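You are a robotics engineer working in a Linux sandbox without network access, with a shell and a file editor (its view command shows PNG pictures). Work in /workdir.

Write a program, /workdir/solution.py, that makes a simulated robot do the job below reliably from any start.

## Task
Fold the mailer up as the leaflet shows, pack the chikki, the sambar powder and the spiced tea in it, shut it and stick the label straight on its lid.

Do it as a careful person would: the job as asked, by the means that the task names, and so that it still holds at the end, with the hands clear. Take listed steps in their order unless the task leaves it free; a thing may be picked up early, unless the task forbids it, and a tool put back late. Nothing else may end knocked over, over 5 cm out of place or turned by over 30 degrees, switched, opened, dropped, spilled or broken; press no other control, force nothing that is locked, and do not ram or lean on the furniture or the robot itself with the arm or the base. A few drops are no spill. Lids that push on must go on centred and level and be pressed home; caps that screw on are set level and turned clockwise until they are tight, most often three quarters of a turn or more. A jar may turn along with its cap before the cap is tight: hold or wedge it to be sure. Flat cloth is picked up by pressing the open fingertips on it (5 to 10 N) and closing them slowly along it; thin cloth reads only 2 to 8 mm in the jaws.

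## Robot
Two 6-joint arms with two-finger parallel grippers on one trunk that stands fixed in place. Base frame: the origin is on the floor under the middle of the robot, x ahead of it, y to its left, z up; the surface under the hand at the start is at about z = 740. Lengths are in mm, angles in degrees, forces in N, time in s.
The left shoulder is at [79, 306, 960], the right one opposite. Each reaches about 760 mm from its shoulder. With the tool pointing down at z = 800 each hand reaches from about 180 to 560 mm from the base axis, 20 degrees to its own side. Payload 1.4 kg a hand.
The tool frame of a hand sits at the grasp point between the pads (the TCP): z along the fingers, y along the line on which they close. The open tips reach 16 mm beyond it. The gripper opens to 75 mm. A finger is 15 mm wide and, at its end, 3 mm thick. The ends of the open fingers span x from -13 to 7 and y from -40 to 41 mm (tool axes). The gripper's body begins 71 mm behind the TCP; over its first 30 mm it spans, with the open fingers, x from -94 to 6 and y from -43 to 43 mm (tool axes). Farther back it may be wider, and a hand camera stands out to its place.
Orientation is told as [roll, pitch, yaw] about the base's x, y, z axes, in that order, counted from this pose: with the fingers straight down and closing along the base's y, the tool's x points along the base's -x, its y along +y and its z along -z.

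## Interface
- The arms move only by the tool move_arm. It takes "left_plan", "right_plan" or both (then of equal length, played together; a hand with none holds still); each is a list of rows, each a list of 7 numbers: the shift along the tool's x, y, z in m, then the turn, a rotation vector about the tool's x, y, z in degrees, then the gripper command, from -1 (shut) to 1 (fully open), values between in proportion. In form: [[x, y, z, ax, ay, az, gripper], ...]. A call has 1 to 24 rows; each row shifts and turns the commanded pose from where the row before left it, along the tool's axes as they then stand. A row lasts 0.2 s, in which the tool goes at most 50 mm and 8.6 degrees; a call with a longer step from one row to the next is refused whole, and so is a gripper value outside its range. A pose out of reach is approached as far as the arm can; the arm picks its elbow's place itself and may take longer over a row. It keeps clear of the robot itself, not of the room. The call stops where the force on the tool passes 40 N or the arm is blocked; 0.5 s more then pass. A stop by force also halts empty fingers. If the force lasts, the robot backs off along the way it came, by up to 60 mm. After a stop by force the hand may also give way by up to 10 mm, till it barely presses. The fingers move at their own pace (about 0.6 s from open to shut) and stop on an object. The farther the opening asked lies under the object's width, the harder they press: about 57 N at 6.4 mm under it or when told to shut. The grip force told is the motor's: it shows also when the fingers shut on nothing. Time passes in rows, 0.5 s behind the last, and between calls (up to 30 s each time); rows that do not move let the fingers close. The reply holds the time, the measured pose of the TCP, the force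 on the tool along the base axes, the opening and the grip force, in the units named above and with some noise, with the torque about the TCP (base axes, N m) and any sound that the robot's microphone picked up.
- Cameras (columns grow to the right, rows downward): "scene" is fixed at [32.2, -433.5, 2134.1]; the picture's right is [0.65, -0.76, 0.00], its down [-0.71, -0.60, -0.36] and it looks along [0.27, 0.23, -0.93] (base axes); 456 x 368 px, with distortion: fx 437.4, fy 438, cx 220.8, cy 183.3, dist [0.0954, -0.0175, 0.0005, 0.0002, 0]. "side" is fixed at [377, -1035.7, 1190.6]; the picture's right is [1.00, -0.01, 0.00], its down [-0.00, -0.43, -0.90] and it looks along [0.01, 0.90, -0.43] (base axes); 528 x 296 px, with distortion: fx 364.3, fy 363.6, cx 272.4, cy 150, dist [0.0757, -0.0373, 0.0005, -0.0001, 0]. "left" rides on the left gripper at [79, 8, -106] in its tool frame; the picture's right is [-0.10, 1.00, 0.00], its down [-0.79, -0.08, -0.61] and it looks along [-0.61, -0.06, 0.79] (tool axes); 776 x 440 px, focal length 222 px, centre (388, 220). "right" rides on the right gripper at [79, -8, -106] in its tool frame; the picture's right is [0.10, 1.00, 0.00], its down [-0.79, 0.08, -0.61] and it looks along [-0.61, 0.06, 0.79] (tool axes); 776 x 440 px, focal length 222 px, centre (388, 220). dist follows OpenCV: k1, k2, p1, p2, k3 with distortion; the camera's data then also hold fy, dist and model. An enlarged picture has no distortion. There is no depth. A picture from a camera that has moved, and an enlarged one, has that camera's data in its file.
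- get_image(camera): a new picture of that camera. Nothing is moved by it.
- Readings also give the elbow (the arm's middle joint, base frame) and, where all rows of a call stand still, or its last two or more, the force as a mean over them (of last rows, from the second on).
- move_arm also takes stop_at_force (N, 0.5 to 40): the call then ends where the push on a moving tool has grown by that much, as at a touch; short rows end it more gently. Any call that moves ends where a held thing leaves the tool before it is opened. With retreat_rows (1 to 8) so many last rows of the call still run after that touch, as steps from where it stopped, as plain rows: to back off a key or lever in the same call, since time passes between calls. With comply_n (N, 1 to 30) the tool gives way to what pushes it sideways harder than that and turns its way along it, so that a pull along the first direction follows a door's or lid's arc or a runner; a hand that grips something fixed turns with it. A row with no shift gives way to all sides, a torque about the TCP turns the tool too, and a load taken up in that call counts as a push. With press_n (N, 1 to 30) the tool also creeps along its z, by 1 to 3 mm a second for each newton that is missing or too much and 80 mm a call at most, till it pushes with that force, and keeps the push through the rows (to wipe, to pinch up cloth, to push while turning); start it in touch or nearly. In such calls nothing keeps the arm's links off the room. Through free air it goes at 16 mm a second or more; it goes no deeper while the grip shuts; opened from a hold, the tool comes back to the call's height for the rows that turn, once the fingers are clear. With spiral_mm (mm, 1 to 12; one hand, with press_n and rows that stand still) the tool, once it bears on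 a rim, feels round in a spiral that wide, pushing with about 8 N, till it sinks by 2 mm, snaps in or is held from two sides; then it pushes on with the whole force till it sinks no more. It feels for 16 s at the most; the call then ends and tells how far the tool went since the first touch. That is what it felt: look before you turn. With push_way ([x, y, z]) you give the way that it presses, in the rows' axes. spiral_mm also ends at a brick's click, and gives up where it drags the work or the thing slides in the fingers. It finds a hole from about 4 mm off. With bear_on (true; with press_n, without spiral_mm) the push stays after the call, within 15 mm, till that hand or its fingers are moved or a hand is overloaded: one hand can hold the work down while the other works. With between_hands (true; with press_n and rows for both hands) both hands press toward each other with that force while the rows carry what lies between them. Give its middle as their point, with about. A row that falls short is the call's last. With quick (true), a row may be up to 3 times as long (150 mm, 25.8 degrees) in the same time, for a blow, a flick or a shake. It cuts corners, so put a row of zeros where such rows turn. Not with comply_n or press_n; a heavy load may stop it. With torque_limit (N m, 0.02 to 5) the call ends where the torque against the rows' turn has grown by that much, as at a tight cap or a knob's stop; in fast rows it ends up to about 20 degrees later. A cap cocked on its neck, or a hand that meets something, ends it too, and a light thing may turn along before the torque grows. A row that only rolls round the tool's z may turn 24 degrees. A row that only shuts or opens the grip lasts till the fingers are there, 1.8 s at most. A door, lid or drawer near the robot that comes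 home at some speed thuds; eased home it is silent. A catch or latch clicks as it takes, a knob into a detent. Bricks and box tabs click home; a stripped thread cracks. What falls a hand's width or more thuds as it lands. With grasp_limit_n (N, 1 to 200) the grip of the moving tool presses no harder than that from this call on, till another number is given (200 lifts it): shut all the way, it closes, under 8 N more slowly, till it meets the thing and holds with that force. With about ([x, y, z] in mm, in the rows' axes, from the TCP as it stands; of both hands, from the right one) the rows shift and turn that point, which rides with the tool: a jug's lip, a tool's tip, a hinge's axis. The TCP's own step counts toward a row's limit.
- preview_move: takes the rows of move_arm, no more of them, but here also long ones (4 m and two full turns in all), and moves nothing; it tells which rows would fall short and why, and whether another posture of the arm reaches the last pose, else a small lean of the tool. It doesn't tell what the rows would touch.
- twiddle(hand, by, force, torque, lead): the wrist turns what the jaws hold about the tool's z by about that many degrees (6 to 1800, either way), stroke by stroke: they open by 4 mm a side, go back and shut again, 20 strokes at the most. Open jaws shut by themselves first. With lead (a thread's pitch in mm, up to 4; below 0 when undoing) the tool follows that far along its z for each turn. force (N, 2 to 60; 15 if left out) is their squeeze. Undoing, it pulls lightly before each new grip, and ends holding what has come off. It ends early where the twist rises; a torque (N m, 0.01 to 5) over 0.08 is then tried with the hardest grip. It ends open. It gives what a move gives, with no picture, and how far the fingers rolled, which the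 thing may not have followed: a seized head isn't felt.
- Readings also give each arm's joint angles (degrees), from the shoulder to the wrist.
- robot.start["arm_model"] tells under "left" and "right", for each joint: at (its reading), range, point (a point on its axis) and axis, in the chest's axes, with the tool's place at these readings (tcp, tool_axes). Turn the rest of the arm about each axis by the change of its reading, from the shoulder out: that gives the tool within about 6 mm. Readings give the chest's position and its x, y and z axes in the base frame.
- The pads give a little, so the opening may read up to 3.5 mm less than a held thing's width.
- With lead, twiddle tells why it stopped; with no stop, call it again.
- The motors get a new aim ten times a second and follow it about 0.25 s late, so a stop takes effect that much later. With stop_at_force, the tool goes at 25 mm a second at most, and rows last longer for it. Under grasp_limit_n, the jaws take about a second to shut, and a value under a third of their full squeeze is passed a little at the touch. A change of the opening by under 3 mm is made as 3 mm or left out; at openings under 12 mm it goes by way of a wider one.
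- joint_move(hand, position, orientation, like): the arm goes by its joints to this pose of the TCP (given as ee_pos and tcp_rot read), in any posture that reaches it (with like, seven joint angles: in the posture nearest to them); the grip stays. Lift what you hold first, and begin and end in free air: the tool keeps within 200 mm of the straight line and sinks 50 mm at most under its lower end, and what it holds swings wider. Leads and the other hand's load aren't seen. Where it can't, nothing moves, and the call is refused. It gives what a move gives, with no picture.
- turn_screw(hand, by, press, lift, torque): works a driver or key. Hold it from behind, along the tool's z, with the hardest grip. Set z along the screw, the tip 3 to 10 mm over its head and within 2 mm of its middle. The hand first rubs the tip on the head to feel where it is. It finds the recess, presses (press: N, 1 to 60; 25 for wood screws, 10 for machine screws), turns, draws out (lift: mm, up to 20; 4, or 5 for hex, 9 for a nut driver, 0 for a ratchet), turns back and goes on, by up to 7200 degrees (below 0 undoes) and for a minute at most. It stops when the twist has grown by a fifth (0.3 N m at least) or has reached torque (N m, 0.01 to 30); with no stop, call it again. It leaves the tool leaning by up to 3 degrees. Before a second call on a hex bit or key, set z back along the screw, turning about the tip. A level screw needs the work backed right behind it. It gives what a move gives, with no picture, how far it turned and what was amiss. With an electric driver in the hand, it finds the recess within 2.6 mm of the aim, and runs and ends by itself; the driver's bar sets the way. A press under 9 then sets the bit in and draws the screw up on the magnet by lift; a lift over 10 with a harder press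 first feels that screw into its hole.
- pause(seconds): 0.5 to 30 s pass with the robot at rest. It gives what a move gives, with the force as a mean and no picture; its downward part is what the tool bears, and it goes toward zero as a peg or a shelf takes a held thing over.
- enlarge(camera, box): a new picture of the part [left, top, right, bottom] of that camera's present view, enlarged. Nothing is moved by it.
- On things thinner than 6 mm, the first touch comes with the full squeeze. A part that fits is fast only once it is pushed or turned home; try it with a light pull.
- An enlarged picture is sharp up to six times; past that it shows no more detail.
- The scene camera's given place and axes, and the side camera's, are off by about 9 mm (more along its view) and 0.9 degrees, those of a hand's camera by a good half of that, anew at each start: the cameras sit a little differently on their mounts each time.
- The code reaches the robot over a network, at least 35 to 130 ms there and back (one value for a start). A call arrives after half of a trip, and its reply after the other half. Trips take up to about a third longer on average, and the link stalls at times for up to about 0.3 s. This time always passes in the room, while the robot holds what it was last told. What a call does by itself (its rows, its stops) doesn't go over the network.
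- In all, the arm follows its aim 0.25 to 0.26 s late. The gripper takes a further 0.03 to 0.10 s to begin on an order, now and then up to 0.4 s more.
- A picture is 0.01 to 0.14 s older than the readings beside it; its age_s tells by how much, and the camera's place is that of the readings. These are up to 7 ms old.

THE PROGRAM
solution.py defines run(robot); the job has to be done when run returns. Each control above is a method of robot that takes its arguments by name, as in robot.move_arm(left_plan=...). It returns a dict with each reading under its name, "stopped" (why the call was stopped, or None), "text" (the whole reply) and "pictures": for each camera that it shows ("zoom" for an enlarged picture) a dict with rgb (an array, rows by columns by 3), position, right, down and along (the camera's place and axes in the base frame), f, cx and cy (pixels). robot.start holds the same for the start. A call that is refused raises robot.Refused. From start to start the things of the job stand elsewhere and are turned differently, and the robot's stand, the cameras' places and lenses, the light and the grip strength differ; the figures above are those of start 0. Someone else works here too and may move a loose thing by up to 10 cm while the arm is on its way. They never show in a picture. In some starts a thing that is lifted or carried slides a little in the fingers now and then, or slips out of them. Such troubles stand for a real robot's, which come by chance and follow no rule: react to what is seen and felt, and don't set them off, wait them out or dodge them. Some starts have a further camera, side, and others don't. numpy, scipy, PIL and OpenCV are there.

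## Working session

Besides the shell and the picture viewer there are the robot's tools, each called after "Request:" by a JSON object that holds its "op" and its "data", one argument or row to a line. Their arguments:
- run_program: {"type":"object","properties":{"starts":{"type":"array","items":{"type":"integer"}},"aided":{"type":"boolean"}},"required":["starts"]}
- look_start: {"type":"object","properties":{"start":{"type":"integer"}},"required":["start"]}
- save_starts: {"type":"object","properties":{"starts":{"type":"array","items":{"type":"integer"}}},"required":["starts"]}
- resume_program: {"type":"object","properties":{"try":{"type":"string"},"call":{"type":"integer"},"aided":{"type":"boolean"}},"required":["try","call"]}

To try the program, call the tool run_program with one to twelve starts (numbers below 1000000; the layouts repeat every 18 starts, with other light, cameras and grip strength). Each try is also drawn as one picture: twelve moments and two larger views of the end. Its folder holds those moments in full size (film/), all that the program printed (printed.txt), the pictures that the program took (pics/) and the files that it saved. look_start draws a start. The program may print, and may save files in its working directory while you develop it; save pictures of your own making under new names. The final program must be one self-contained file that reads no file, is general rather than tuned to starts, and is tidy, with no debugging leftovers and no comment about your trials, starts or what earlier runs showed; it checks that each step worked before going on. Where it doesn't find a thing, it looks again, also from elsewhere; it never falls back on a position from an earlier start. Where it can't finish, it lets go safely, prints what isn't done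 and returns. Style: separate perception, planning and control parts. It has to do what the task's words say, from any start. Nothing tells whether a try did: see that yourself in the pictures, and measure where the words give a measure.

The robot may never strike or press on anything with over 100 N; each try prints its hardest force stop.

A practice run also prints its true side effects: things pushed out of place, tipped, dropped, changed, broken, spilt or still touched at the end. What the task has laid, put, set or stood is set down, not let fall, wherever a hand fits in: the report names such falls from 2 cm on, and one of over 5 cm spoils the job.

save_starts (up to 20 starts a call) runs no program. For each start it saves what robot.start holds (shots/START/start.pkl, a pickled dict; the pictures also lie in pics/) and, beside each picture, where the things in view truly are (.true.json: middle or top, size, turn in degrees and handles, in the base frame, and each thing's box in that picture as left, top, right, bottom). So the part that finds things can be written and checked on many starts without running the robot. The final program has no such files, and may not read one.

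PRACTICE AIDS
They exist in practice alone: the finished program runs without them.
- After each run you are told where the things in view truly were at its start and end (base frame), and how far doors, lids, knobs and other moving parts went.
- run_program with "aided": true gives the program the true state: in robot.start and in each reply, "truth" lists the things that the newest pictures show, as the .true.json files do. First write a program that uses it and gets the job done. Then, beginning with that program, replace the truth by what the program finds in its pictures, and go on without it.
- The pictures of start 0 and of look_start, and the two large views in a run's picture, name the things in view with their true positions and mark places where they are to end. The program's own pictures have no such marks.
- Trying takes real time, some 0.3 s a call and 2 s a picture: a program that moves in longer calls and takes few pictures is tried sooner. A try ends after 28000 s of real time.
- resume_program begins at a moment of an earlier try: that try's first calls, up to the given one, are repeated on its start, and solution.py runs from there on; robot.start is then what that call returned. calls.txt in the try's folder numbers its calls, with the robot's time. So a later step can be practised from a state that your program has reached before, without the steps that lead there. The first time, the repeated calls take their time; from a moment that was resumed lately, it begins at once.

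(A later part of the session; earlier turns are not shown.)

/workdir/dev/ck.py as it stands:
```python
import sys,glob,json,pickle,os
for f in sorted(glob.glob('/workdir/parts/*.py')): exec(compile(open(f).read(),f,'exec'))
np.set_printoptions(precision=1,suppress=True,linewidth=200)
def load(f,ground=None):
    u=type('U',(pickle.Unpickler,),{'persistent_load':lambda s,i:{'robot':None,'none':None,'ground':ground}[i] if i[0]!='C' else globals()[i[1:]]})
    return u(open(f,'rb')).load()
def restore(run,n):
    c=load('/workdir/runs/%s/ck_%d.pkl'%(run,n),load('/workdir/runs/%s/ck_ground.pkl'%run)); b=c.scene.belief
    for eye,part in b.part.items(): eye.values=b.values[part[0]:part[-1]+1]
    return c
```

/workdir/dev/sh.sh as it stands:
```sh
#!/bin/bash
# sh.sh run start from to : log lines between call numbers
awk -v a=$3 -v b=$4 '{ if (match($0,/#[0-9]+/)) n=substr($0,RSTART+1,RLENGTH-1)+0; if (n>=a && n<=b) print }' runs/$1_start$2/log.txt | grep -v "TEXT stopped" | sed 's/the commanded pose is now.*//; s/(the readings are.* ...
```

```bash
cd /workdir; grep -n 'fold_ear\|raise_side\|roll_side\|->' runs/093_start42/log.txt | tail -24 | cut -c1-200; W=170 dev/sh.sh 093 42 246 290
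```

```text
53:   -> E(366 81 -93) T(366 76 -94 t0) 
64:   -> E(366 81 -93) T(366 75 -94 t0) i+=12/14
75:   -> E(365 83 -93) T(366 77 -94 t0) i+=13/14 i-=15/17
86:   -> E(364 83 -93) T(366 77 -94 t0) front=14/16 i+=13/14 i-=15/17
110:   -> E(364 82 -93) T(367 76 -94 t0) front=91/88 fe+=-10/-14 i+=13/14 fe-=-14/-14 i-=15/17
125:   -> E(366 81 -92) T(369 75 -93 t13) base=14/0 front=86/87 back=13/13 fe+=-10/-14 i+=13/14 fe-=-14/-14 i-=17/17
166:   -> E(363 76 -94) T(365 71 -95 t0) front=87/90 back=73/72 lid=-29/-27 flap=-2/-5 fe+=-14/-14 w+=13/10 i+=14/14 fe-=-12/-14 i-=17/17
178:   -> sambar T(283 370 813 y-91 t0) chikki T(264 -294 749 y94 t0) spiced T(356 -451 751 y153 t0)
184:   -> sambar T(304 537 751 y45 t0) chikki T(264 -294 749 y94 t0) spiced T(356 -451 751 y153 t0)
198:   -> E(376 139 -71) T(380 136 -72 t0) front=84/88 back=69/66 lid=-29/-27 flap=-5/-5 fe+=-14/-14 w+=13/10 i+=14/14 fe-=-13/-14 i-=16/17
199:== #176 t344 cpu38 fold_ear R fe+
214:   -> E(374 139 -73) T(374 133 -74 t0) front=88/85 back=67/66 lid=-28/-27 flap=-4/-5 fe+=74/72 w+=10/10 i+=14/14 fe-=-14/-14 i-=16/17
215:== #190 t378 cpu42 fold_ear R be+
227:   -> E(373 139 -73) T(375 133 -74 t0) front=87/85 back=65/64 lid=-27/-27 flap=-4/-5 fe+=73/72 be+=73/70 w+=9/10 i+=14/14 fe-=-15/-14 i-=17/17
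228:== #201 t399 cpu43 fold_ear L fe-
244:   -> E(369 139 -71) T(371 133 -72 t0) front=85/86 back=64/63 lid=-27/-27 flap=-4/-5 fe+=73/72 be+=70/70 w+=10/10 i+=14/14 fe-=87/85 i-=17/17
245:== #216 t434 cpu47 fold_ear L be-
261:   -> E(369 139 -72) T(370 134 -72 t0) front=87/86 back=61/60 lid=-28/-27 flap=-3/-5 fe+=71/72 be+=69/70 w+=10/10 i+=14/15 fe-=86/85 be-=86/84 i-=17/17
262:== #231 t468 cpu51 raise_side R
277:   -> E(351 141 -58) T(351 136 -58 t0) front=86/88 back=61/62 lid=-27/-26 flap=-4/-5 fe+=72/72 be+=68/70 w+=10/10 i+=14/15 fe-=86/85 be-=85/84 i-=17/17
296:   -> E(349 139 -58) T(351 134 -59 t0) front=84/78 back=62/62 lid=-27/-26 flap=-4/-4 fe+=73/74 be+=70/70 w+=9/10 o+=47/45 i+=14/16 fe-=85/85 be-=85/84 i-=18/16
297:== #261 t530 cpu57 roll_side R
324:   -> E(351 141 -57) T(354 135 -59 t0) front=81/78 back=88/88 lid=-27/-26 flap=-4/-4 fe+=87/80 be+=72/90 w+=9/10 o+=48/90 t+=44/28 i+=57/71 fe-=84/84 be-=86/87 i-=18/16
325:   -> E(351 141 -57) T(354 135 -59 t0) front=81/78 back=88/88 lid=-27/-26 flap=-4/-4 fe+=87/80 be+=72/90 w+=9/10 o+=48/90 t+=44/28 i+=57/71 fe-=84/84 be-=86/87 i-=18/16
 #246 go L [-40. -15. 11.] e [-4.6 -1.7 -2.3] trim [3.7 1.3 1.8] F [0. 1.5 0.3] g0.0 
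 #247 go L [-40. -15. 3.] e [-0.8 2.2 -2.1] trim [3.7 1.3 1.8] F [-0.5 1.1 18.7] g0.0 
 #249 look R True q0.81/284 d [0.4 2.4 -1.3] E(350 140 -58) T(351 136 -58 t0) 
 #250 go R [245. 0. 12.] e [2.5 0.3 0.3] trim [-2. -0.2 -0.3] F [2. 3.6 -0.3] g30.0 
 #251 go R [240. 0. 6.] e [-1.3 0.2 1.] trim [-1.2 -0.4 -0.8] F [3.9 4. -2.] g30.0 
 #252 go R [218. 0. 6.] e [-5.5 -2.6 -0.1] trim [-1.2 -0.4 -0.8] F [1.1 3.7 -1.7] g30.0 
 #253 go R [204.6 -0. 41.3] e [-0.8 -1.1 -2.8] trim [-1.2 -0.4 -0.8] F [1.3 1.8 -0.9] g7.0 o+=8 t+=3 i+=22
 #254 go R [203.8 0. 48.3] e [-1.6 -1.4 -4.4] trim [-1.2 -0.4 -0.8] F [0.5 1.8 -0.7] g2.0/55 o+=10 t+=5 i+=25
 #254 grip 2.0
 #255 go R [187.2 0. 76.5] e [0.4 -2. -7.6] trim [-1.4 0.6 3.] F [2.1 3.9 -2.] g2.0/55 front=85 o+=23
 #256 go R [141.3 0. 110.4] e [0.2 0.7 -2.] trim [-1.5 0.3 4.] F [-0.3 5.2 -2.4] g2.0/55 fe+=80 front=78 o+=58 t+=3 i+=20
 #257 go R [82.8 0. 117.9] e [3.3 -0.7 -0.1] trim [-3.2 0.6 4.] F [-0.8 2.9 -2.2] g2.0/55 fe+=88 o+=85 be+=87
 #259 go R [159.5 0. 102.] e [-1.9 -1.7 0.3] trim [-3.2 0.6 4.] F [0.5 1.5 0.1] g2.0/55 fe+=78 o+=54 t+=0 i+=15 be+=70
 #260 go R [176.3 0. 143.7] e [-2. 2.5 2.8] trim [-3.2 0.6 4.] F [-1.1 -3.3 -1.7] g25.0 fe+=74 o+=45
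 #261 look R True q0.72/259 d [-0.9 2.8 -1.1] E(349 139 -58) T(351 134 -59 t0) 
 -> E(349 139 -58) T(351 134 -59 t0) front=84/78 back=62/62 lid=-27/-26 flap=-4/-4 fe+=73/74 be+=70/70 w+=9/10 o+=47/45 i+=14/16 fe-=85/85 be-=85/84 i-=18/16
== #261 t530 cpu57 roll_side R
 choose Roll R 1.07 20 
 #262 go L [-57.6 4.1 40.4] e [1.5 2.2 -0.5] trim [3.7 1.3 1.8] F [0.8 -0.5 -1.1] g0.0 
 choose EarGrip L 0.48 (20,-1) 1.7w- 0.5w- 0.5robot
 #264 look L True q0.63/338 d [1.8 1.6 -0.6] E(349 140 -58) T(351 134 -59 t0) 
 #265 go L [-97.8 43.6 81.6] e [-4.1 -5. -3.8] trim [3.2 4. 3.] F [-0.3 1.1 0.3] g22.0 
 #266 go L [-97.2 39.6 51.8] e [-2.2 -1.5 -0.1] trim [4.4 4.7 3.1] F [-1.4 1.2 1.8] g22.0 
 #267 go L [-97.2 39.6 51.8] e [0.3 0.5 0.8] trim [4.4 4.7 3.1] F [-1.6 -1.1 0.8] g2.0/55 be-=87
 #267 grip 2.0
 #268 go L [-97.2 19.9 38.7] e [0.6 2.4 -0.5] trim [4.4 4.7 3.1] F [0.5 1.5 8.3] g2.0/55 back=87
 #270 look R True q0.75/296 d [0.6 -8.6 0.3] E(351 141 -56) T(356 135 -58 t0) 
 #271 go R [188.5 -8. 76.9] e [1.4 0.3 -0.2] trim [-1.1 -0.3 0.2] F [-2.1 -6.4 0.8] g60.0 o+=38
 #272 go R [105.5 -8. 111.2] e [-2.8 -2.5 -2.3] trim [0.3 1. 1.3] F [1.3 3.4 -0.2] g60.0 fe+=86 o+=80 t+=3 i+=21 be+=88
 #273 go R [75.7 -8. 103.6] e [0.6 -1.2 -1.8] trim [-0. 1.6 2.2] F [1.4 -2.6 -0.2] g60.0 fe+=90 o+=90 t+=7 i+=29 be+=90
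 #274 go R [55.1 -8. 87.3] e [5.2 -1. -2.1] trim [-2.6 2.1 3.3] F [2.3 -3.9 2.1] g60.0 fe+=92 t+=28 i+=44
 #275 go R [50.8 -8. 70.9] e [-3. 0.8 2.5] trim [-1.1 1.7 2.] F [1.5 -4.6 2.9] g60.0 fe+=94 t+=44
 #276 go R [52.3 -8. 54.2] e [1.3 0.6 0.6] trim [-1.1 1.7 1.7] F [0.8 -1.9 3.8] g48.5 fe+=96 t+=58 i+=56
 #277 go R [58.1 -8. 39.1] e [-0.3 0.8 1.4] trim [-1.1 1.7 1.] F [1.6 -4.6 4.6] g41.5 fe+=93 t+=51 i+=82
 #278 go R [68.4 -8. 27.3] e [-1.2 1.3 9.7] trim [-1.1 1.7 1.] F [2.1 -4.4 6.] g31.5 fe+=91 t+=45 i+=100
 #279 go R [78. -8. 21.5] e [0.5 2.7 16.] trim [-1.1 1.7 1.] F [0.2 1.7 7.5] g22.2/28 t+=42 i+=113
 #280 go R [94.8 -8. 22.6] e [-0.2 3.3 14.3] trim [-1.1 1.7 1.] F [1. -2. 1.7] g9.0/48 t+=52 i+=125
== #280 t557 cpu58 draw_tabs_in R 
 #281 go R [94.8 -6.3 35.9] e [-2.6 2.3 2.8] trim [-1.1 1.7 1.] F [0.4 -7. 0.5] g17.5/9 t+=44 i+=118
 #282 go R [94.8 -6.3 35.9] e [-2.4 1.6 2.1] trim [-1.1 1.7 1.] F [0.5 -1.2 4.2] g16.5/5 i+=120
 #283 go R [94.8 -6.3 35.9] e [-3. -2.7 -10.1] trim [-1.1 1.7 1.] F [0.3 0.4 6.3] g16.2/3 t+=47 i+=122
 #285 go R [94.8 -33.7 116.1] e [0.6 1.2 1.] trim [-1.1 1.7 1.] F [0.9 -2.6 -0.2] g35.2 fe+=80 t+=28 i+=71
 #286 look R True q0.79/323 d [0.7 1.3 -0.] E(351 141 -57) T(354 135 -59 t0) fe+=87/80 be+=72/90 o+=48/90 t+=44/28 i+=57/71
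 -> E(351 141 -57) T(354 135 -59 t0) front=81/78 back=88/88 lid=-27/-26 flap=-4/-4 fe+=87/80 be+=72/90 w+=9/10 o+=48/90 t+=44/28 i+=57/71 fe-=84/84 be-=86/87 i-=18/16
 -> E(351 141 -57) T(354 135 -59 t0) front=81/78 back=88/88 lid=-27/-26 flap=-4/-4 fe+=87/80 be+=72/90 w+=9/10 o+=48/90 t+=44/28 i+=57/71 fe-=84/84 be-=86/87 i-=18/16
GUARD E(351 141 -57) T(354 135 -59 t0) front=81/78 back=88/88 lid=-27/-26 flap=-4/-4 fe+=87/80 be+=72/90 w+=9/10 o+=48/90 t+=44/28 i+=57/71 fe-=84/84 be-=86/87 i-=18/16
HALT
END #286 t568 cpu59 E(351 141 -57) T(354 135 -59 t0) front=81/78 back=88/88 lid=-27/-26 flap=-4/-4 fe+=87/80 be+=72/90 w+=9/10 o+=48/90 t+=44/28 i+=57/71 fe-=84/84 be-=86
```

```bash
cd /workdir; cat dev/shots.py dev/ed.py dev/sh.sh; for s in 36 37 38 40 41 42 43 44 46 49 50 53; do echo "-- $s"; grep -h 'choose EarFold' runs/093_start$s/log.txt | cut -c1-60 | tr '\n' ';'; echo; grep -h -B1 'raise_side\|roll_side' runs/093_start$s/log.txt | grep -- '->' | cut -c1-220; done
```

```text
exec(open('dev/ck.py').read())
import re
def replay(run,n):
    """The crew and the shot of look n, with the belief as it was just after."""
    D=pickle.load(open(f'runs/{run}/data.pkl','rb')); i=max(k for k,d in enumerate(D) if d['n']==n); d=D[i]; nx=D[min(i+1,len(D)-1)]
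    ck=max(k for k in (int(re.findall(r'ck_(\d+)',f)[0]) for f in glob.glob(f'runs/{run}/ck_[0-9]*.pkl')) if k<=n)
    c=restore(run,ck); b=c.scene.belief; h=getattr(c,d['cam']); k=c.hands.index(h)
    b.values[:]=d['values']; b.covariance=np.float64(d['cov'])
    for e,p,q,g in zip(c.hands,d['postures'],d['q'],d['gaps']): e.errors.posture,e.q,e.gap=p,q,g
    cam=h.linkage.forward(d['q'][k])@h.errors.mount
    f=min(glob.glob(f'runs/{run}/pics/*_{h.name}.json'),key=lambda f:np.linalg.norm(json.load(open(f))['position']-cam[:3,3]))
    pic=json.load(open(f)); pic['rgb']=cv2.imread(f[:-4]+'png')[...,::-1]
    shot=Shot(pic,h); v=shot.view; iv=inverse(shot.camera())
    for e in c.hands: v.hide(apply(iv,e.balls()),RADII)
    v.table,v.card=d['palettes'][h.name]; c.scene.publish(); c.scene.shot=shot; c.truth=d['truth']; c.guesses=d['guesses']; c.ang=d['ang']
    return c,shot
def xyz(F): return '(%.0f %.0f %.0f y%.0f)'%(*F[:3,3],heading(F[:,0]))
def sub(f,a,b,n=1):
    p='/workdir/'+(f if '/' in f else 'parts/'+[x for x in __import__('os').listdir('/workdir/parts') if x.startswith(f)][0]); s=open(p).read()
    assert s.count(a)>=1,(f,a[:70]); assert n==0 or s.count(a)==n,(f,s.count(a),a[:70]); open(p,'w').write(s.replace(a,b))
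def between(f,a,b,new):
    p='/workdir/'+(f if '/' in f else 'parts/'+[x for x in __import__('os').listdir('/workdir/parts') if x.startswith(f)][0]); s=open(p).read()
    assert s.count(a)==1,(f,s.count(a),a); i=s.index(a); j=s.index(b,i+len(a)) if b else len(s); open(p,'w').write(s[:i]+new+s[j:])
#!/bin/bash
# sh.sh run start from to : log lines between call numbers
awk -v a=$3 -v b=$4 '{ if (match($0,/#[0-9]+/)) n=substr($0,RSTART+1,RLENGTH-1)+0; if (n>=a && n<=b) print }' runs/$1_start$2/log.txt | grep -v "TEXT stopped" | sed 's/the commanded pose is now.*//; s/(the readings are.*//; s/  */ /g; s/\[ /[/g; s/ \]/]/g' | cut -c1-${W:-190}
-- 36

-- 37
   choose EarFold R 1.30 (15,1,144) ;   choose EarFold R 0.93 (60,1,122) ;   choose EarFold L 1.30 (15,-1,144) ;   choose EarFold L 0.99 (60,-1,122) ;
   -> E(371 7 -90) T(378 0 -91 t0) front=87/85 back=59/59 lid=-26/-24 fe+=84/84 be+=71/70 i+=17/17 fe-=86/85 be-=73/70 w-=11/11 i-=15/14
   -> E(371 6 -90) T(378 -1 -91 t0) front=88/85 back=59/59 lid=-27/-24 fe+=86/84 be+=72/70 o+=44/46 i+=14/16 fe-=86/85 be-=73/70 w-=11/11 i-=16/14
   -> E(372 6 -89) T(379 0 -90 t0) front=86/85 back=89/88 lid=-26/-24 fe+=90/90 be+=90/90 o+=90/90 t+=85/89 i+=95/90 fe-=85/84 be-=72/71 w-=11/11 i-=17/14
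   -> E(371 6 -89) T(380 1 -90 t0) front=91/88 back=88/87 lid=-26/-24 fe+=90/90 be+=90/90 o+=89/90 t+=85/89 i+=95/91 fe-=87/89 be-=71/71 w-=11/11 o-=43/54 i-=16/16
-- 38
   choose EarFold R 1.25 (20,1,144) ;   choose EarFold R 0.92 (60,1,122) ;   choose EarFold L 1.30 (15,-1,144) ;   choose EarFold L 1.30 (15,-1,144) ;   choose EarFold L 1.30 (20,-1,144) ;   choose EarFold L 1.12 (60,-1,122) ;
   -> E(359 3 -88) T(366 -6 -89 t0) front=85/83 back=60/59 lid=-31/-30 flap=4/1 fe+=84/83 be+=70/70 i+=13/15 fe-=85/83 be-=74/70 w-=9/9 i-=16/15
   -> E(358 3 -88) T(367 -7 -89 t0) front=86/83 back=60/59 lid=-31/-30 fe+=85/83 be+=71/70 o+=44/46 i+=15/16 fe-=85/83 be-=74/70 w-=9/9 i-=16/15
   -> E(358 4 -87) T(367 -4 -89 t0) front=86/84 back=87/87 lid=-30/-30 fe+=90/90 be+=90/90 o+=90/90 t+=85/90 i+=95/90 fe-=84/83 be-=73/73 w-=9/9 i-=17/15
   -> E(357 4 -87) T(366 -2 -89 t1) front=91/88 back=87/87 lid=-30/-30 fe+=90/90 be+=90/90 o+=89/90 t+=85/89 i+=95/91 fe-=85/89 be-=71/82 w-=8/9 o-=43/51 i-=16/18
-- 40
   choose EarFold R 1.16 (15,1,144) ;   choose EarFold R 0.41 (65,1,122) 0.5t0 0.4t0 2.4w+ 3.2w+ ;   choose EarFold L 1.30 (15,-1,144) ;   choose EarFold L 1.30 (65,-1,122) ;
   -> E(348 50 -91) T(354 55 -89 t0) front=86/85 back=49/47 lid=-10/-9 fe+=85/85 be+=70/70 i+=14/14 fe-=85/84 be-=73/70 w-=10/10 i-=16/15
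   -> E(347 49 -91) T(354 54 -89 t0) front=87/84 back=48/47 lid=-10/-9 fe+=88/85 be+=72/70 o+=44/46 i+=15/15 fe-=84/84 be-=73/70 w-=10/10 i-=16/15
   -> E(349 49 -90) T(356 55 -89 t0) front=86/84 back=88/88 lid=-8/-9 fe+=90/90 be+=90/90 o+=90/90 t+=85/87 i+=95/92 fe-=85/84 be-=72/72 w-=9/10 i-=17/15
   -> E(348 51 -90) T(356 58 -88 t0) front=91/88 back=88/88 lid=-9/-9 fe+=90/90 be+=90/90 o+=89/90 t+=85/86 i+=95/94 fe-=86/84 be-=71/71 w-=9/10 o-=45/54 t-=3/0 i-=15/17
-- 41
   choose EarFold R 1.30 (15,1,144) ;   choose EarFold R 0.90 (60,1,122) ;   choose EarFold L 1.30 (15,-1,144) ;   choose EarFold L 1.30 (15,-1,144) ;   choose EarFold L 0.88 (60,-1,122) ;
   -> E(357 6 -92) T(349 1 -93 t0) front=83/82 back=62/62 lid=-27/-24 fe+=84/84 be+=71/70 i+=15/15 fe-=85/84 be-=73/71 w-=9/8 i-=16/15
   -> E(356 6 -92) T(349 0 -93 t0) front=85/82 back=62/62 lid=-27/-26 fe+=86/84 be+=72/71 o+=43/54 i+=16/16 fe-=84/84 be-=73/71 w-=8/8 i-=15/15
   -> E(358 7 -92) T(349 -1 -93 t0) front=85/83 back=88/87 lid=-26/-26 fe+=90/90 be+=90/90 o+=90/90 t+=85/90 i+=95/90 fe-=84/84 be-=72/72 w-=8/9 i-=17/15
   -> E(356 5 -91) T(348 1 -92 t1) front=91/88 back=88/88 lid=-26/-26 fe+=90/90 be+=90/90 o+=90/90 t+=85/90 i+=95/90 fe-=86/84 be-=71/89 w-=8/9 o-=44/52 i-=17/17
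-- 42
   choose EarFold R 1.30 (-5,1,122) ;   choose EarFold R 0.82 (65,1,122) ;   choose EarFold L 1.30 (15,-1,144) ;   choose EarFold L 0.74 (55,-1,144) ;
   -> E(369 139 -72) T(370 134 -72 t0) front=87/86 back=61/60 lid=-28/-27 flap=-3/-5 fe+=71/72 be+=69/70 w+=10/10 i+=14/15 fe-=86/85 be-=86/84 i-=17/17
   -> E(349 139 -58) T(351 134 -59 t0) front=84/78 back=62/62 lid=-27/-26 flap=-4/-4 fe+=73/74 be+=70/70 w+=9/10 o+=47/45 i+=14/16 fe-=85/85 be-=85/84 i-=18/16
-- 43

-- 44
   choose EarFold R 1.30 (15,1,144) ;   choose EarFold R 1.30 (15,1,144) ;   choose EarFold R 1.12 (60,1,122) ;   choose EarFold L 1.30 (15,-1,144) ;   choose EarFold L 1.03 (65,-1,122) ;
   -> E(369 9 -91) T(373 6 -91 t0) front=87/86 back=55/55 lid=-25/-21 fe+=83/83 be+=68/70 i+=17/17 fe-=86/84 be-=73/70 w-=12/12 i-=18/17
   -> E(368 7 -91) T(373 5 -91 t0) front=89/86 back=55/55 lid=-26/-25 fe+=85/84 be+=71/70 o+=44/46 i+=15/16 fe-=84/84 be-=73/70 w-=12/12 i-=18/17
   -> E(368 6 -90) T(374 6 -91 t0) front=86/86 back=89/87 lid=-25/-25 fe+=90/90 be+=90/90 o+=90/90 t+=85/89 i+=95/90 fe-=84/84 be-=72/72 w-=12/12 i-=19/17
   -> E(368 6 -89) T(375 6 -90 t1) front=91/88 back=88/88 lid=-26/-25 fe+=90/90 be+=90/90 o+=90/90 t+=85/90 i+=95/91 fe-=86/89 be-=71/71 w-=11/12 o-=44/54 i-=15/16
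-- 46
   choose EarFold R 1.30 (15,1,144) ;   choose EarFold R 1.30 (65,1,122) ;   choose EarFold L 1.30 (15,-1,144) ;   choose EarFold L 0.62 (65,-1,122) ;
   -> E(371 4 -90) T(368 6 -89 t0) front=82/85 back=39/38 lid=-8/-5 fe+=86/85 be+=71/70 i+=18/16 fe-=84/85 be-=72/70 w-=12/12 i-=16/14
   -> E(370 3 -89) T(368 6 -89 t0) front=87/85 back=38/38 lid=-7/-6 fe+=87/85 be+=73/71 o+=44/45 i+=15/16 fe-=83/85 be-=72/70 w-=12/12 i-=16/14
   -> E(371 5 -89) T(369 7 -89 t0) front=86/85 back=88/87 lid=-6/-6 fe+=90/90 be+=90/90 o+=90/90 t+=85/88 i+=95/92 fe-=86/84 be-=68/69 w-=13/12 i-=18/15
   -> E(372 5 -90) T(370 9 -89 t0) front=91/88 back=87/88 lid=-7/-6 fe+=90/90 be+=90/90 o+=89/90 t+=85/87 i+=95/93 fe-=86/84 be-=69/70 w-=10/12 o-=44/54 t-=4/3 i-=16/17
-- 49
   choose EarFold R 1.22 (10,1,144) ;   choose EarFold R 1.19 (65,1,122) ;   choose EarFold L 1.23 (10,-1,144) ;   choose EarFold L 1.30 (65,-1,122) ;
   -> E(419 19 -89) T(411 31 -87 t0) front=86/85 back=51/49 lid=-28/-26 fe+=84/84 be+=70/70 w+=11/11 i+=15/14 fe-=86/85 be-=73/70 i-=18/17
   -> E(417 18 -89) T(411 31 -87 t0) front=87/84 back=50/49 lid=-27/-26 fe+=87/85 be+=72/70 w+=10/11 o+=44/45 i+=15/15 fe-=86/84 be-=73/70 i-=18/17
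   -> E(418 19 -88) T(413 31 -87 t0) front=86/84 back=88/87 lid=-27/-26 fe+=90/90 be+=90/90 w+=10/11 o+=90/90 t+=85/89 i+=95/90 fe-=86/84 be-=72/72 i-=20/17
   -> E(417 18 -87) T(412 33 -86 t1) front=91/88 back=87/87 lid=-27/-26 fe+=90/90 be+=90/90 w+=10/11 o+=89/90 t+=85/89 i+=95/92 fe-=87/86 be-=71/71 o-=44/53 i-=16/17
-- 50
   choose EarFold R 1.07 (5,1,144) ;   choose EarFold R 1.00 (60,1,122) ;   choose EarFold L 1.30 (15,-1,144) ;   choose EarFold L 1.22 (65,-1,122) ;
   -> E(349 85 -80) T(358 88 -80 t0) front=85/84 back=53/52 lid=-23/-20 fe+=84/84 be+=69/70 i+=14/13 fe-=86/84 be-=73/70 w-=13/14 i-=16/15
   -> E(353 150 -70) T(364 151 -70 t0) front=86/83 back=55/55 lid=-22/-22 fe+=87/85 be+=71/70 o+=44/45 i+=14/15 fe-=85/84 be-=73/70 w-=13/14 i-=17/15
   -> E(354 150 -70) T(366 151 -70 t0) front=86/83 back=87/86 lid=-22/-22 fe+=90/90 be+=90/90 o+=90/90 t+=85/89 i+=95/90 fe-=85/84 be-=70/69 w-=13/13 i-=18/15
   -> E(363 7 -89) T(376 13 -89 t1) front=91/88 back=87/87 lid=-22/-21 fe+=90/90 be+=90/90 o+=89/90 t+=85/86 i+=95/95 fe-=86/89 be-=68/71 w-=11/11 o-=46/54 t-=3/7 i-=18/16
-- 53
   choose EarFold R 0.58 (15,1,144) 0.7J6 0.6J6 1.7t0 0.9w+ ;   choose EarFold R 0.47 (55,1,122) 0.6t0 0.3t0 2.0w+ 1.6rob;   choose EarFold L 1.30 (15,-1,144) ;   choose EarFold L 0.57 (55,-1,144) 2.2w- 0.6w- 1.9w- 1.7ro;
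   -> E(317 112 -89) T(321 110 -89 t0) front=87/86 back=61/60 lid=-29/-28 flap=-9/-10 fe+=83/84 be+=70/70 w+=11/12 i+=13/12 fe-=85/84 be-=86/84 w-=15/15 i-=18/17
   -> E(316 111 -89) T(321 110 -89 t0) front=87/84 back=61/60 lid=-29/-28 flap=-9/-10 fe+=85/84 be+=71/70 w+=10/12 o+=44/46 i+=14/15 fe-=85/84 be-=86/84 w-=15/15 i-=18/17
   -> E(353 113 -90) T(357 113 -91 t0) front=88/86 back=88/88 lid=-28/-27 flap=-9/-10 fe+=90/90 be+=90/90 w+=11/12 o+=90/90 t+=85/88 i+=95/91 fe-=83/84 be-=86/87 w-=14/15 i-=18/17
   -> E(352 113 -89) T(357 113 -90 t0) front=91/88 back=89/88 lid=-28/-27 flap=-9/-10 fe+=90/90 be+=90/90 w+=12/12 o+=89/90 t+=85/88 i+=95/92 fe-=86/89 be-=84/84 w-=14/15 o-=45/54 i-=15/16
```

```bash
cd /workdir; cat dev/dry.py; for s in 38 41 44; do echo "-- $s"; grep -h -B9 -A3 'folding an ear' runs/093_start$s/log.txt | cut -c1-200; done
```

```text
import sys,os,glob
S=int(sys.argv[1]); os.makedirs('/workdir/viz/dry%d'%S,exist_ok=True); os.chdir('/workdir/viz/dry%d'%S)
for f in sorted(glob.glob('/workdir/parts/*.py')): exec(compile(open(f).read(),f,'exec'))
import pickle
START=pickle.load(open('/workdir/shots/10/start.pkl','rb')); w=pickle.load(open('/workdir/dev/W.pkl','rb'))[S]
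class Fake:
    class Refused(Exception): pass
    def __init__(s):
        s.start=START; s.T={h:read_pose(START[h+'_ee_pos'],START[h+'_tcp_rot']) for h in('left','right')}; s.g={'left':75,'right':75}; s.t=0
    def reply(s):
        r={'stopped':None,'text':'','clock':s.t}
        for h,T in s.T.items():
            g=s.g[h]; c=CREW[0]; hand=c.left if h=='left' else c.right
            r.update({h+'_ee_pos':T[:3,3],h+'_tcp_rot':told_angles(T),h+'_wrist_force':[0,0,0],h+'_grip_force':0,h+'_finger_gap':max(g,2.1) if hand.load is None or not c.carry else c.carry.size[1]})
        return r
    def move_arm(s,left_plan=None,right_plan=None,**k):
        for h,p in (('left',left_plan),('right',right_plan)):
            for row in p or []:
                assert np.linalg.norm(row[:3])<=0.05 and np.linalg.norm(row[3:6])<=8.6 and len(p)<=24
                s.T[h]=s.T[h]@nudge(np.r_[np.array(row[:3])*1000,row[3:6]]); s.g[h]=(row[6]+1)*37.5
        s.t+=0.2*len(left_plan or right_plan)+0.6; return s.reply()
    def pause(s,seconds): s.t+=seconds; return s.reply()
    def joint_move(s,**k): return s.reply()
class FS:
    def colours(s): return None
_req=require
def require(c,t):
    if t and ('shut on nothing' in t or 'slipped' in t or 'between the' in t): return
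    _req(c,t)
Scene.snap=lambda s,h:FS()
def look(s,h,g=()): s.shot=FS(); s.belief.covariance*=0; return True
Scene.look=look; Scene.learn_fingertips=lambda *a:None; Scene.sharpen_carton=lambda s,n:True; Scene.find_label=lambda s,F,*a:(F,1)
def seek(s,*a): s.belief.values[2]=740; s.place_mailer(w['M'],1,1); return True
Scene.seek_mailer=seek
def things(s,*a):
    G=Ground.__new__(Ground); vars(G).update(w['G']); s.ground,s.feeder,s.leaflet=G,w['F'],Block(**w['leaf']); s.cartons.update({n:Block(**c) for n,c in w['C'].items()}); return []
Scene.find_things=things
def fc(s,sg,n,near=None,tumbled=False):
    if within_box(PUT[0]): s.packed.add(n); return True
    F=s.frame@PUT[0]; s.cartons[n]=Block(pose((*F[:2,3],740),rot(EZ*heading(F[:,0]))),CARTONS[n]); return True
Scene.find_carton=fc; PUT=[None]
_sd=set_down
def set_down(c): PUT[0]=c.carry.target; _sd(c)
def expect_lid(s,back,slope,o): s.expect({'back':back,'lid':slope-back,**o},1)
Scene.expect_lid=expect_lid
exec(compile(open('/workdir/dev/log.py').read(),'log.py','exec'))
Scene.fit=lambda *a:True
run(Fake())
-- 38
   -> E(368 8 -90) T(372 -3 -92 t0) front=88/90 back=60/61 lid=-30/-30 fe+=84/83 be+=72/70 i+=15/15 fe-=-15/-39 w-=9/8 i-=15/15
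   choose EarFold L 1.30 (15,-1,144) 
   choose Press R 1.30 ([140. -40.   3.],t12>-90,c-160) 
     #251 go R [140. -40.  11.] e [ 0.7 -4.4 -2. ] trim [-0.6  3.5  1.6] F [-0.9 -0.9  2.7] g0.0 
     #252 go R [140. -40.   3.] e [ 1.2 -2.4 -2.2] trim [-0.6  3.5  1.6] F [ 0.9 -1.5 15. ] g0.0 o+=0
    #254 look L True q0.71/190 d [-3.2  4.5 -0.9] E(365 7 -90) T(372 -3 -92 t0) fe-=-17/-39
     #255 go L [-141.9  -68.2   69. ] e [-0.1  0.3 -2.2] trim [ 0.1 -0.2  1.8] F [-1.6 -0.8 -0.4] g25.5 
     #256 go L [-133.2  -70.6   35.2] e [-0.1 -2.1 -0.3] trim [0.1 0.8 1.9] F [-0.6  0.6  1.8] g25.5 
     #257 go L [-133.2  -70.6   35.2] e [-0.1  1.2  0.8] trim [0.1 0.8 1.9] F [-0.5 -0.1  0. ] g0.0 
!!! #257 folding an ear: the fingers shut on nothing
     #258 go L [-150.6  -65.8  107.8] e [-0.2 -0.3  0.5] trim [0.1 0.8 1.9] F [ 0.1 -1.1 -2.3] g0.0 
     #259 go R [138.8 -51.5  76.4] e [-2.5  3.3  2.2] trim [-0.6  3.5  1.6] F [-0.6  0.3 -0.8] g0.0 
   park L
--
== #264 t523 cpu61 fold_ear L fe-
   choose EarFold L 1.30 (15,-1,144) 
   choose Press R 1.30 ([140. -40.   3.],t12>-90,c-160) 
     #267 go R [140. -40.  11.] e [ 0.4 -2.2 -0.4] trim [-0.3  1.7  0.3] F [ 0.8 -1.   2. ] g0.0 
     #268 go R [140. -40.   3.] e [ 1.5 -4.9 -2.1] trim [-0.3  1.7  0.3] F [ 0.   0.2 18.3] g0.0 
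    #270 look L True q0.80/198 d [-1.5  1.1 -0.9] E(362 5 -90) T(372 -3 -92 t0) 
     #271 go L [-135.3  -80.1   71.9] e [-0.6 -1.7 -2.5] trim [0.5 1.4 2. ] F [-1.  -0.5  1.2] g26.0 
     #272 go L [-126.6  -83.    38.1] e [-2.2 -7.9  2.2] trim [1.6 5.3 0.9] F [-2.5 -0.3  4.4] g26.2 front=80
     #273 go L [-126.6  -83.    38.1] e [ -8.5 -19.3   3.5] trim [1.6 5.3 0.9] F [-4.4 -0.2  5.9] g0.0 o+=2 front=69 fe-=-41
!!! #273 folding an ear: the fingers shut on nothing
     #274 go L [-144.   -77.3  110.7] e [ 1.7  3.  -0.3] trim [1.6 5.3 0.9] F [ 0.6 -0.5 -2.3] g0.0 o+=0 front=80
     #275 go R [139.6 -53.6  76.5] e [-3.   1.5  2.4] trim [-0.3  1.7  0.3] F [-0.2 -0.9 -2.1] g0.0 
   park L
-- 41
   choose EarFold L 1.30 (15,-1,144) 
     #220 go L [-136.2  -49.9   47.1] e [0.3 2.8 0.7] trim [1.1 2.2 0.8] F [-0.7  0.1 -1.1] g0.0 
   choose Press R 1.30 ([140. -40.   3.],t12>-30,c-159) 
     #222 go R [140. -40.  11.] e [ 1.5 -3.8 -1.6] trim [-1.2  3.   1.3] F [ 1.1 -1.   1.7] g0.0 
     #223 go R [140. -40.   3.] e [ 3.5  0.5 -0.3] trim [-1.2  3.   1.3] F [ 1.2 -0.7 17. ] g0.0 o+=0 t+=0
    #225 look L True q0.85/208 d [-2.3  2.1 -0.1] E(359 7 -93) T(351 1 -95 t0) 
     #226 go L [-135.8  -80.6   71.4] e [-1.7 -2.3 -2.4] trim [1.4 1.8 1.9] F [-2.1 -2.3  1.2] g26.1 
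     #227 go L [-127.1  -82.9   37.6] e [-2.4 -6.4  3.9] trim [ 2.6  5.  -0. ] F [-2.6 -1.4  8.5] g26.1 front=77
     #228 go L [-127.1  -82.9   37.6] e [ 1.1  2.8 -0.5] trim [ 2.6  5.  -0. ] F [-0.5 -0.8 -0.5] g0.0 front=79
!!! #228 folding an ear: the fingers shut on nothing
     #229 go L [-144.6  -78.4  110.3] e [ 1.9  4.6 -0.1] trim [ 2.6  5.  -0. ] F [-0.1  0.7 -2.4] g0.0 
     #230 go R [152.1 -47.1  76.6] e [-0.9  3.3  3. ] trim [-1.2  3.   1.3] F [ 0.1  0.3 -3. ] g0.0 
   park L
-- 44
== #152 t282 cpu33 fold_ear R fe+
   choose EarFold R 1.30 (15,1,144) 
   choose Press L 1.30 ([-140.  -40.    3.],t12>-150,c-80) 
     #154 go L [-140.  -40.   11.] e [-2.5 -2.8 -1.1] trim [2.  2.2 0.9] F [-0.4 -0.4  0.5] g0.0 
     #155 go L [-140.  -40.    3.] e [-1.6  2.3 -3.1] trim [2.  2.2 0.9] F [-0.1 -1.5 15. ] g0.0 
    #158 look R True q0.69/192 d [ 1.8  1.4 -0.5] E(377 5 -91) T(382 3 -90 t0) fe+=-24/-34
     #159 go R [140.2 -70.1  74.9] e [ 1.4 -1.5 -0.7] trim [-1.1  1.2  0.6] F [ 1.  -0.9  1.9] g24.2 
     #160 go R [131.5 -73.8  41.2] e [ 3.3 -6.4  1.3] trim [-2.8  4.4 -0.1] F [ 2.2 -2.3  5.2] g24.2 front=80
     #161 go R [131.5 -73.8  41.2] e [-0.3  0.5 -0.5] trim [-2.8  4.4 -0.1] F [ 0.6 -1.5  0.1] g0.0 fe+=-37
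!!! #161 folding an ear: the fingers shut on nothing
     #162 go R [148.9 -66.3 113.6] e [-0.1  6.   1.3] trim [-2.8  4.4 -0.1] F [-0.4  2.  -1.5] g0.0 
     #163 go L [-151.4  -47.4   76.4] e [3.1 3.6 1.2] trim [2.  2.2 0.9] F [ 1.6  1.2 -1.7] g0.0 fe+=-35
   park L
```

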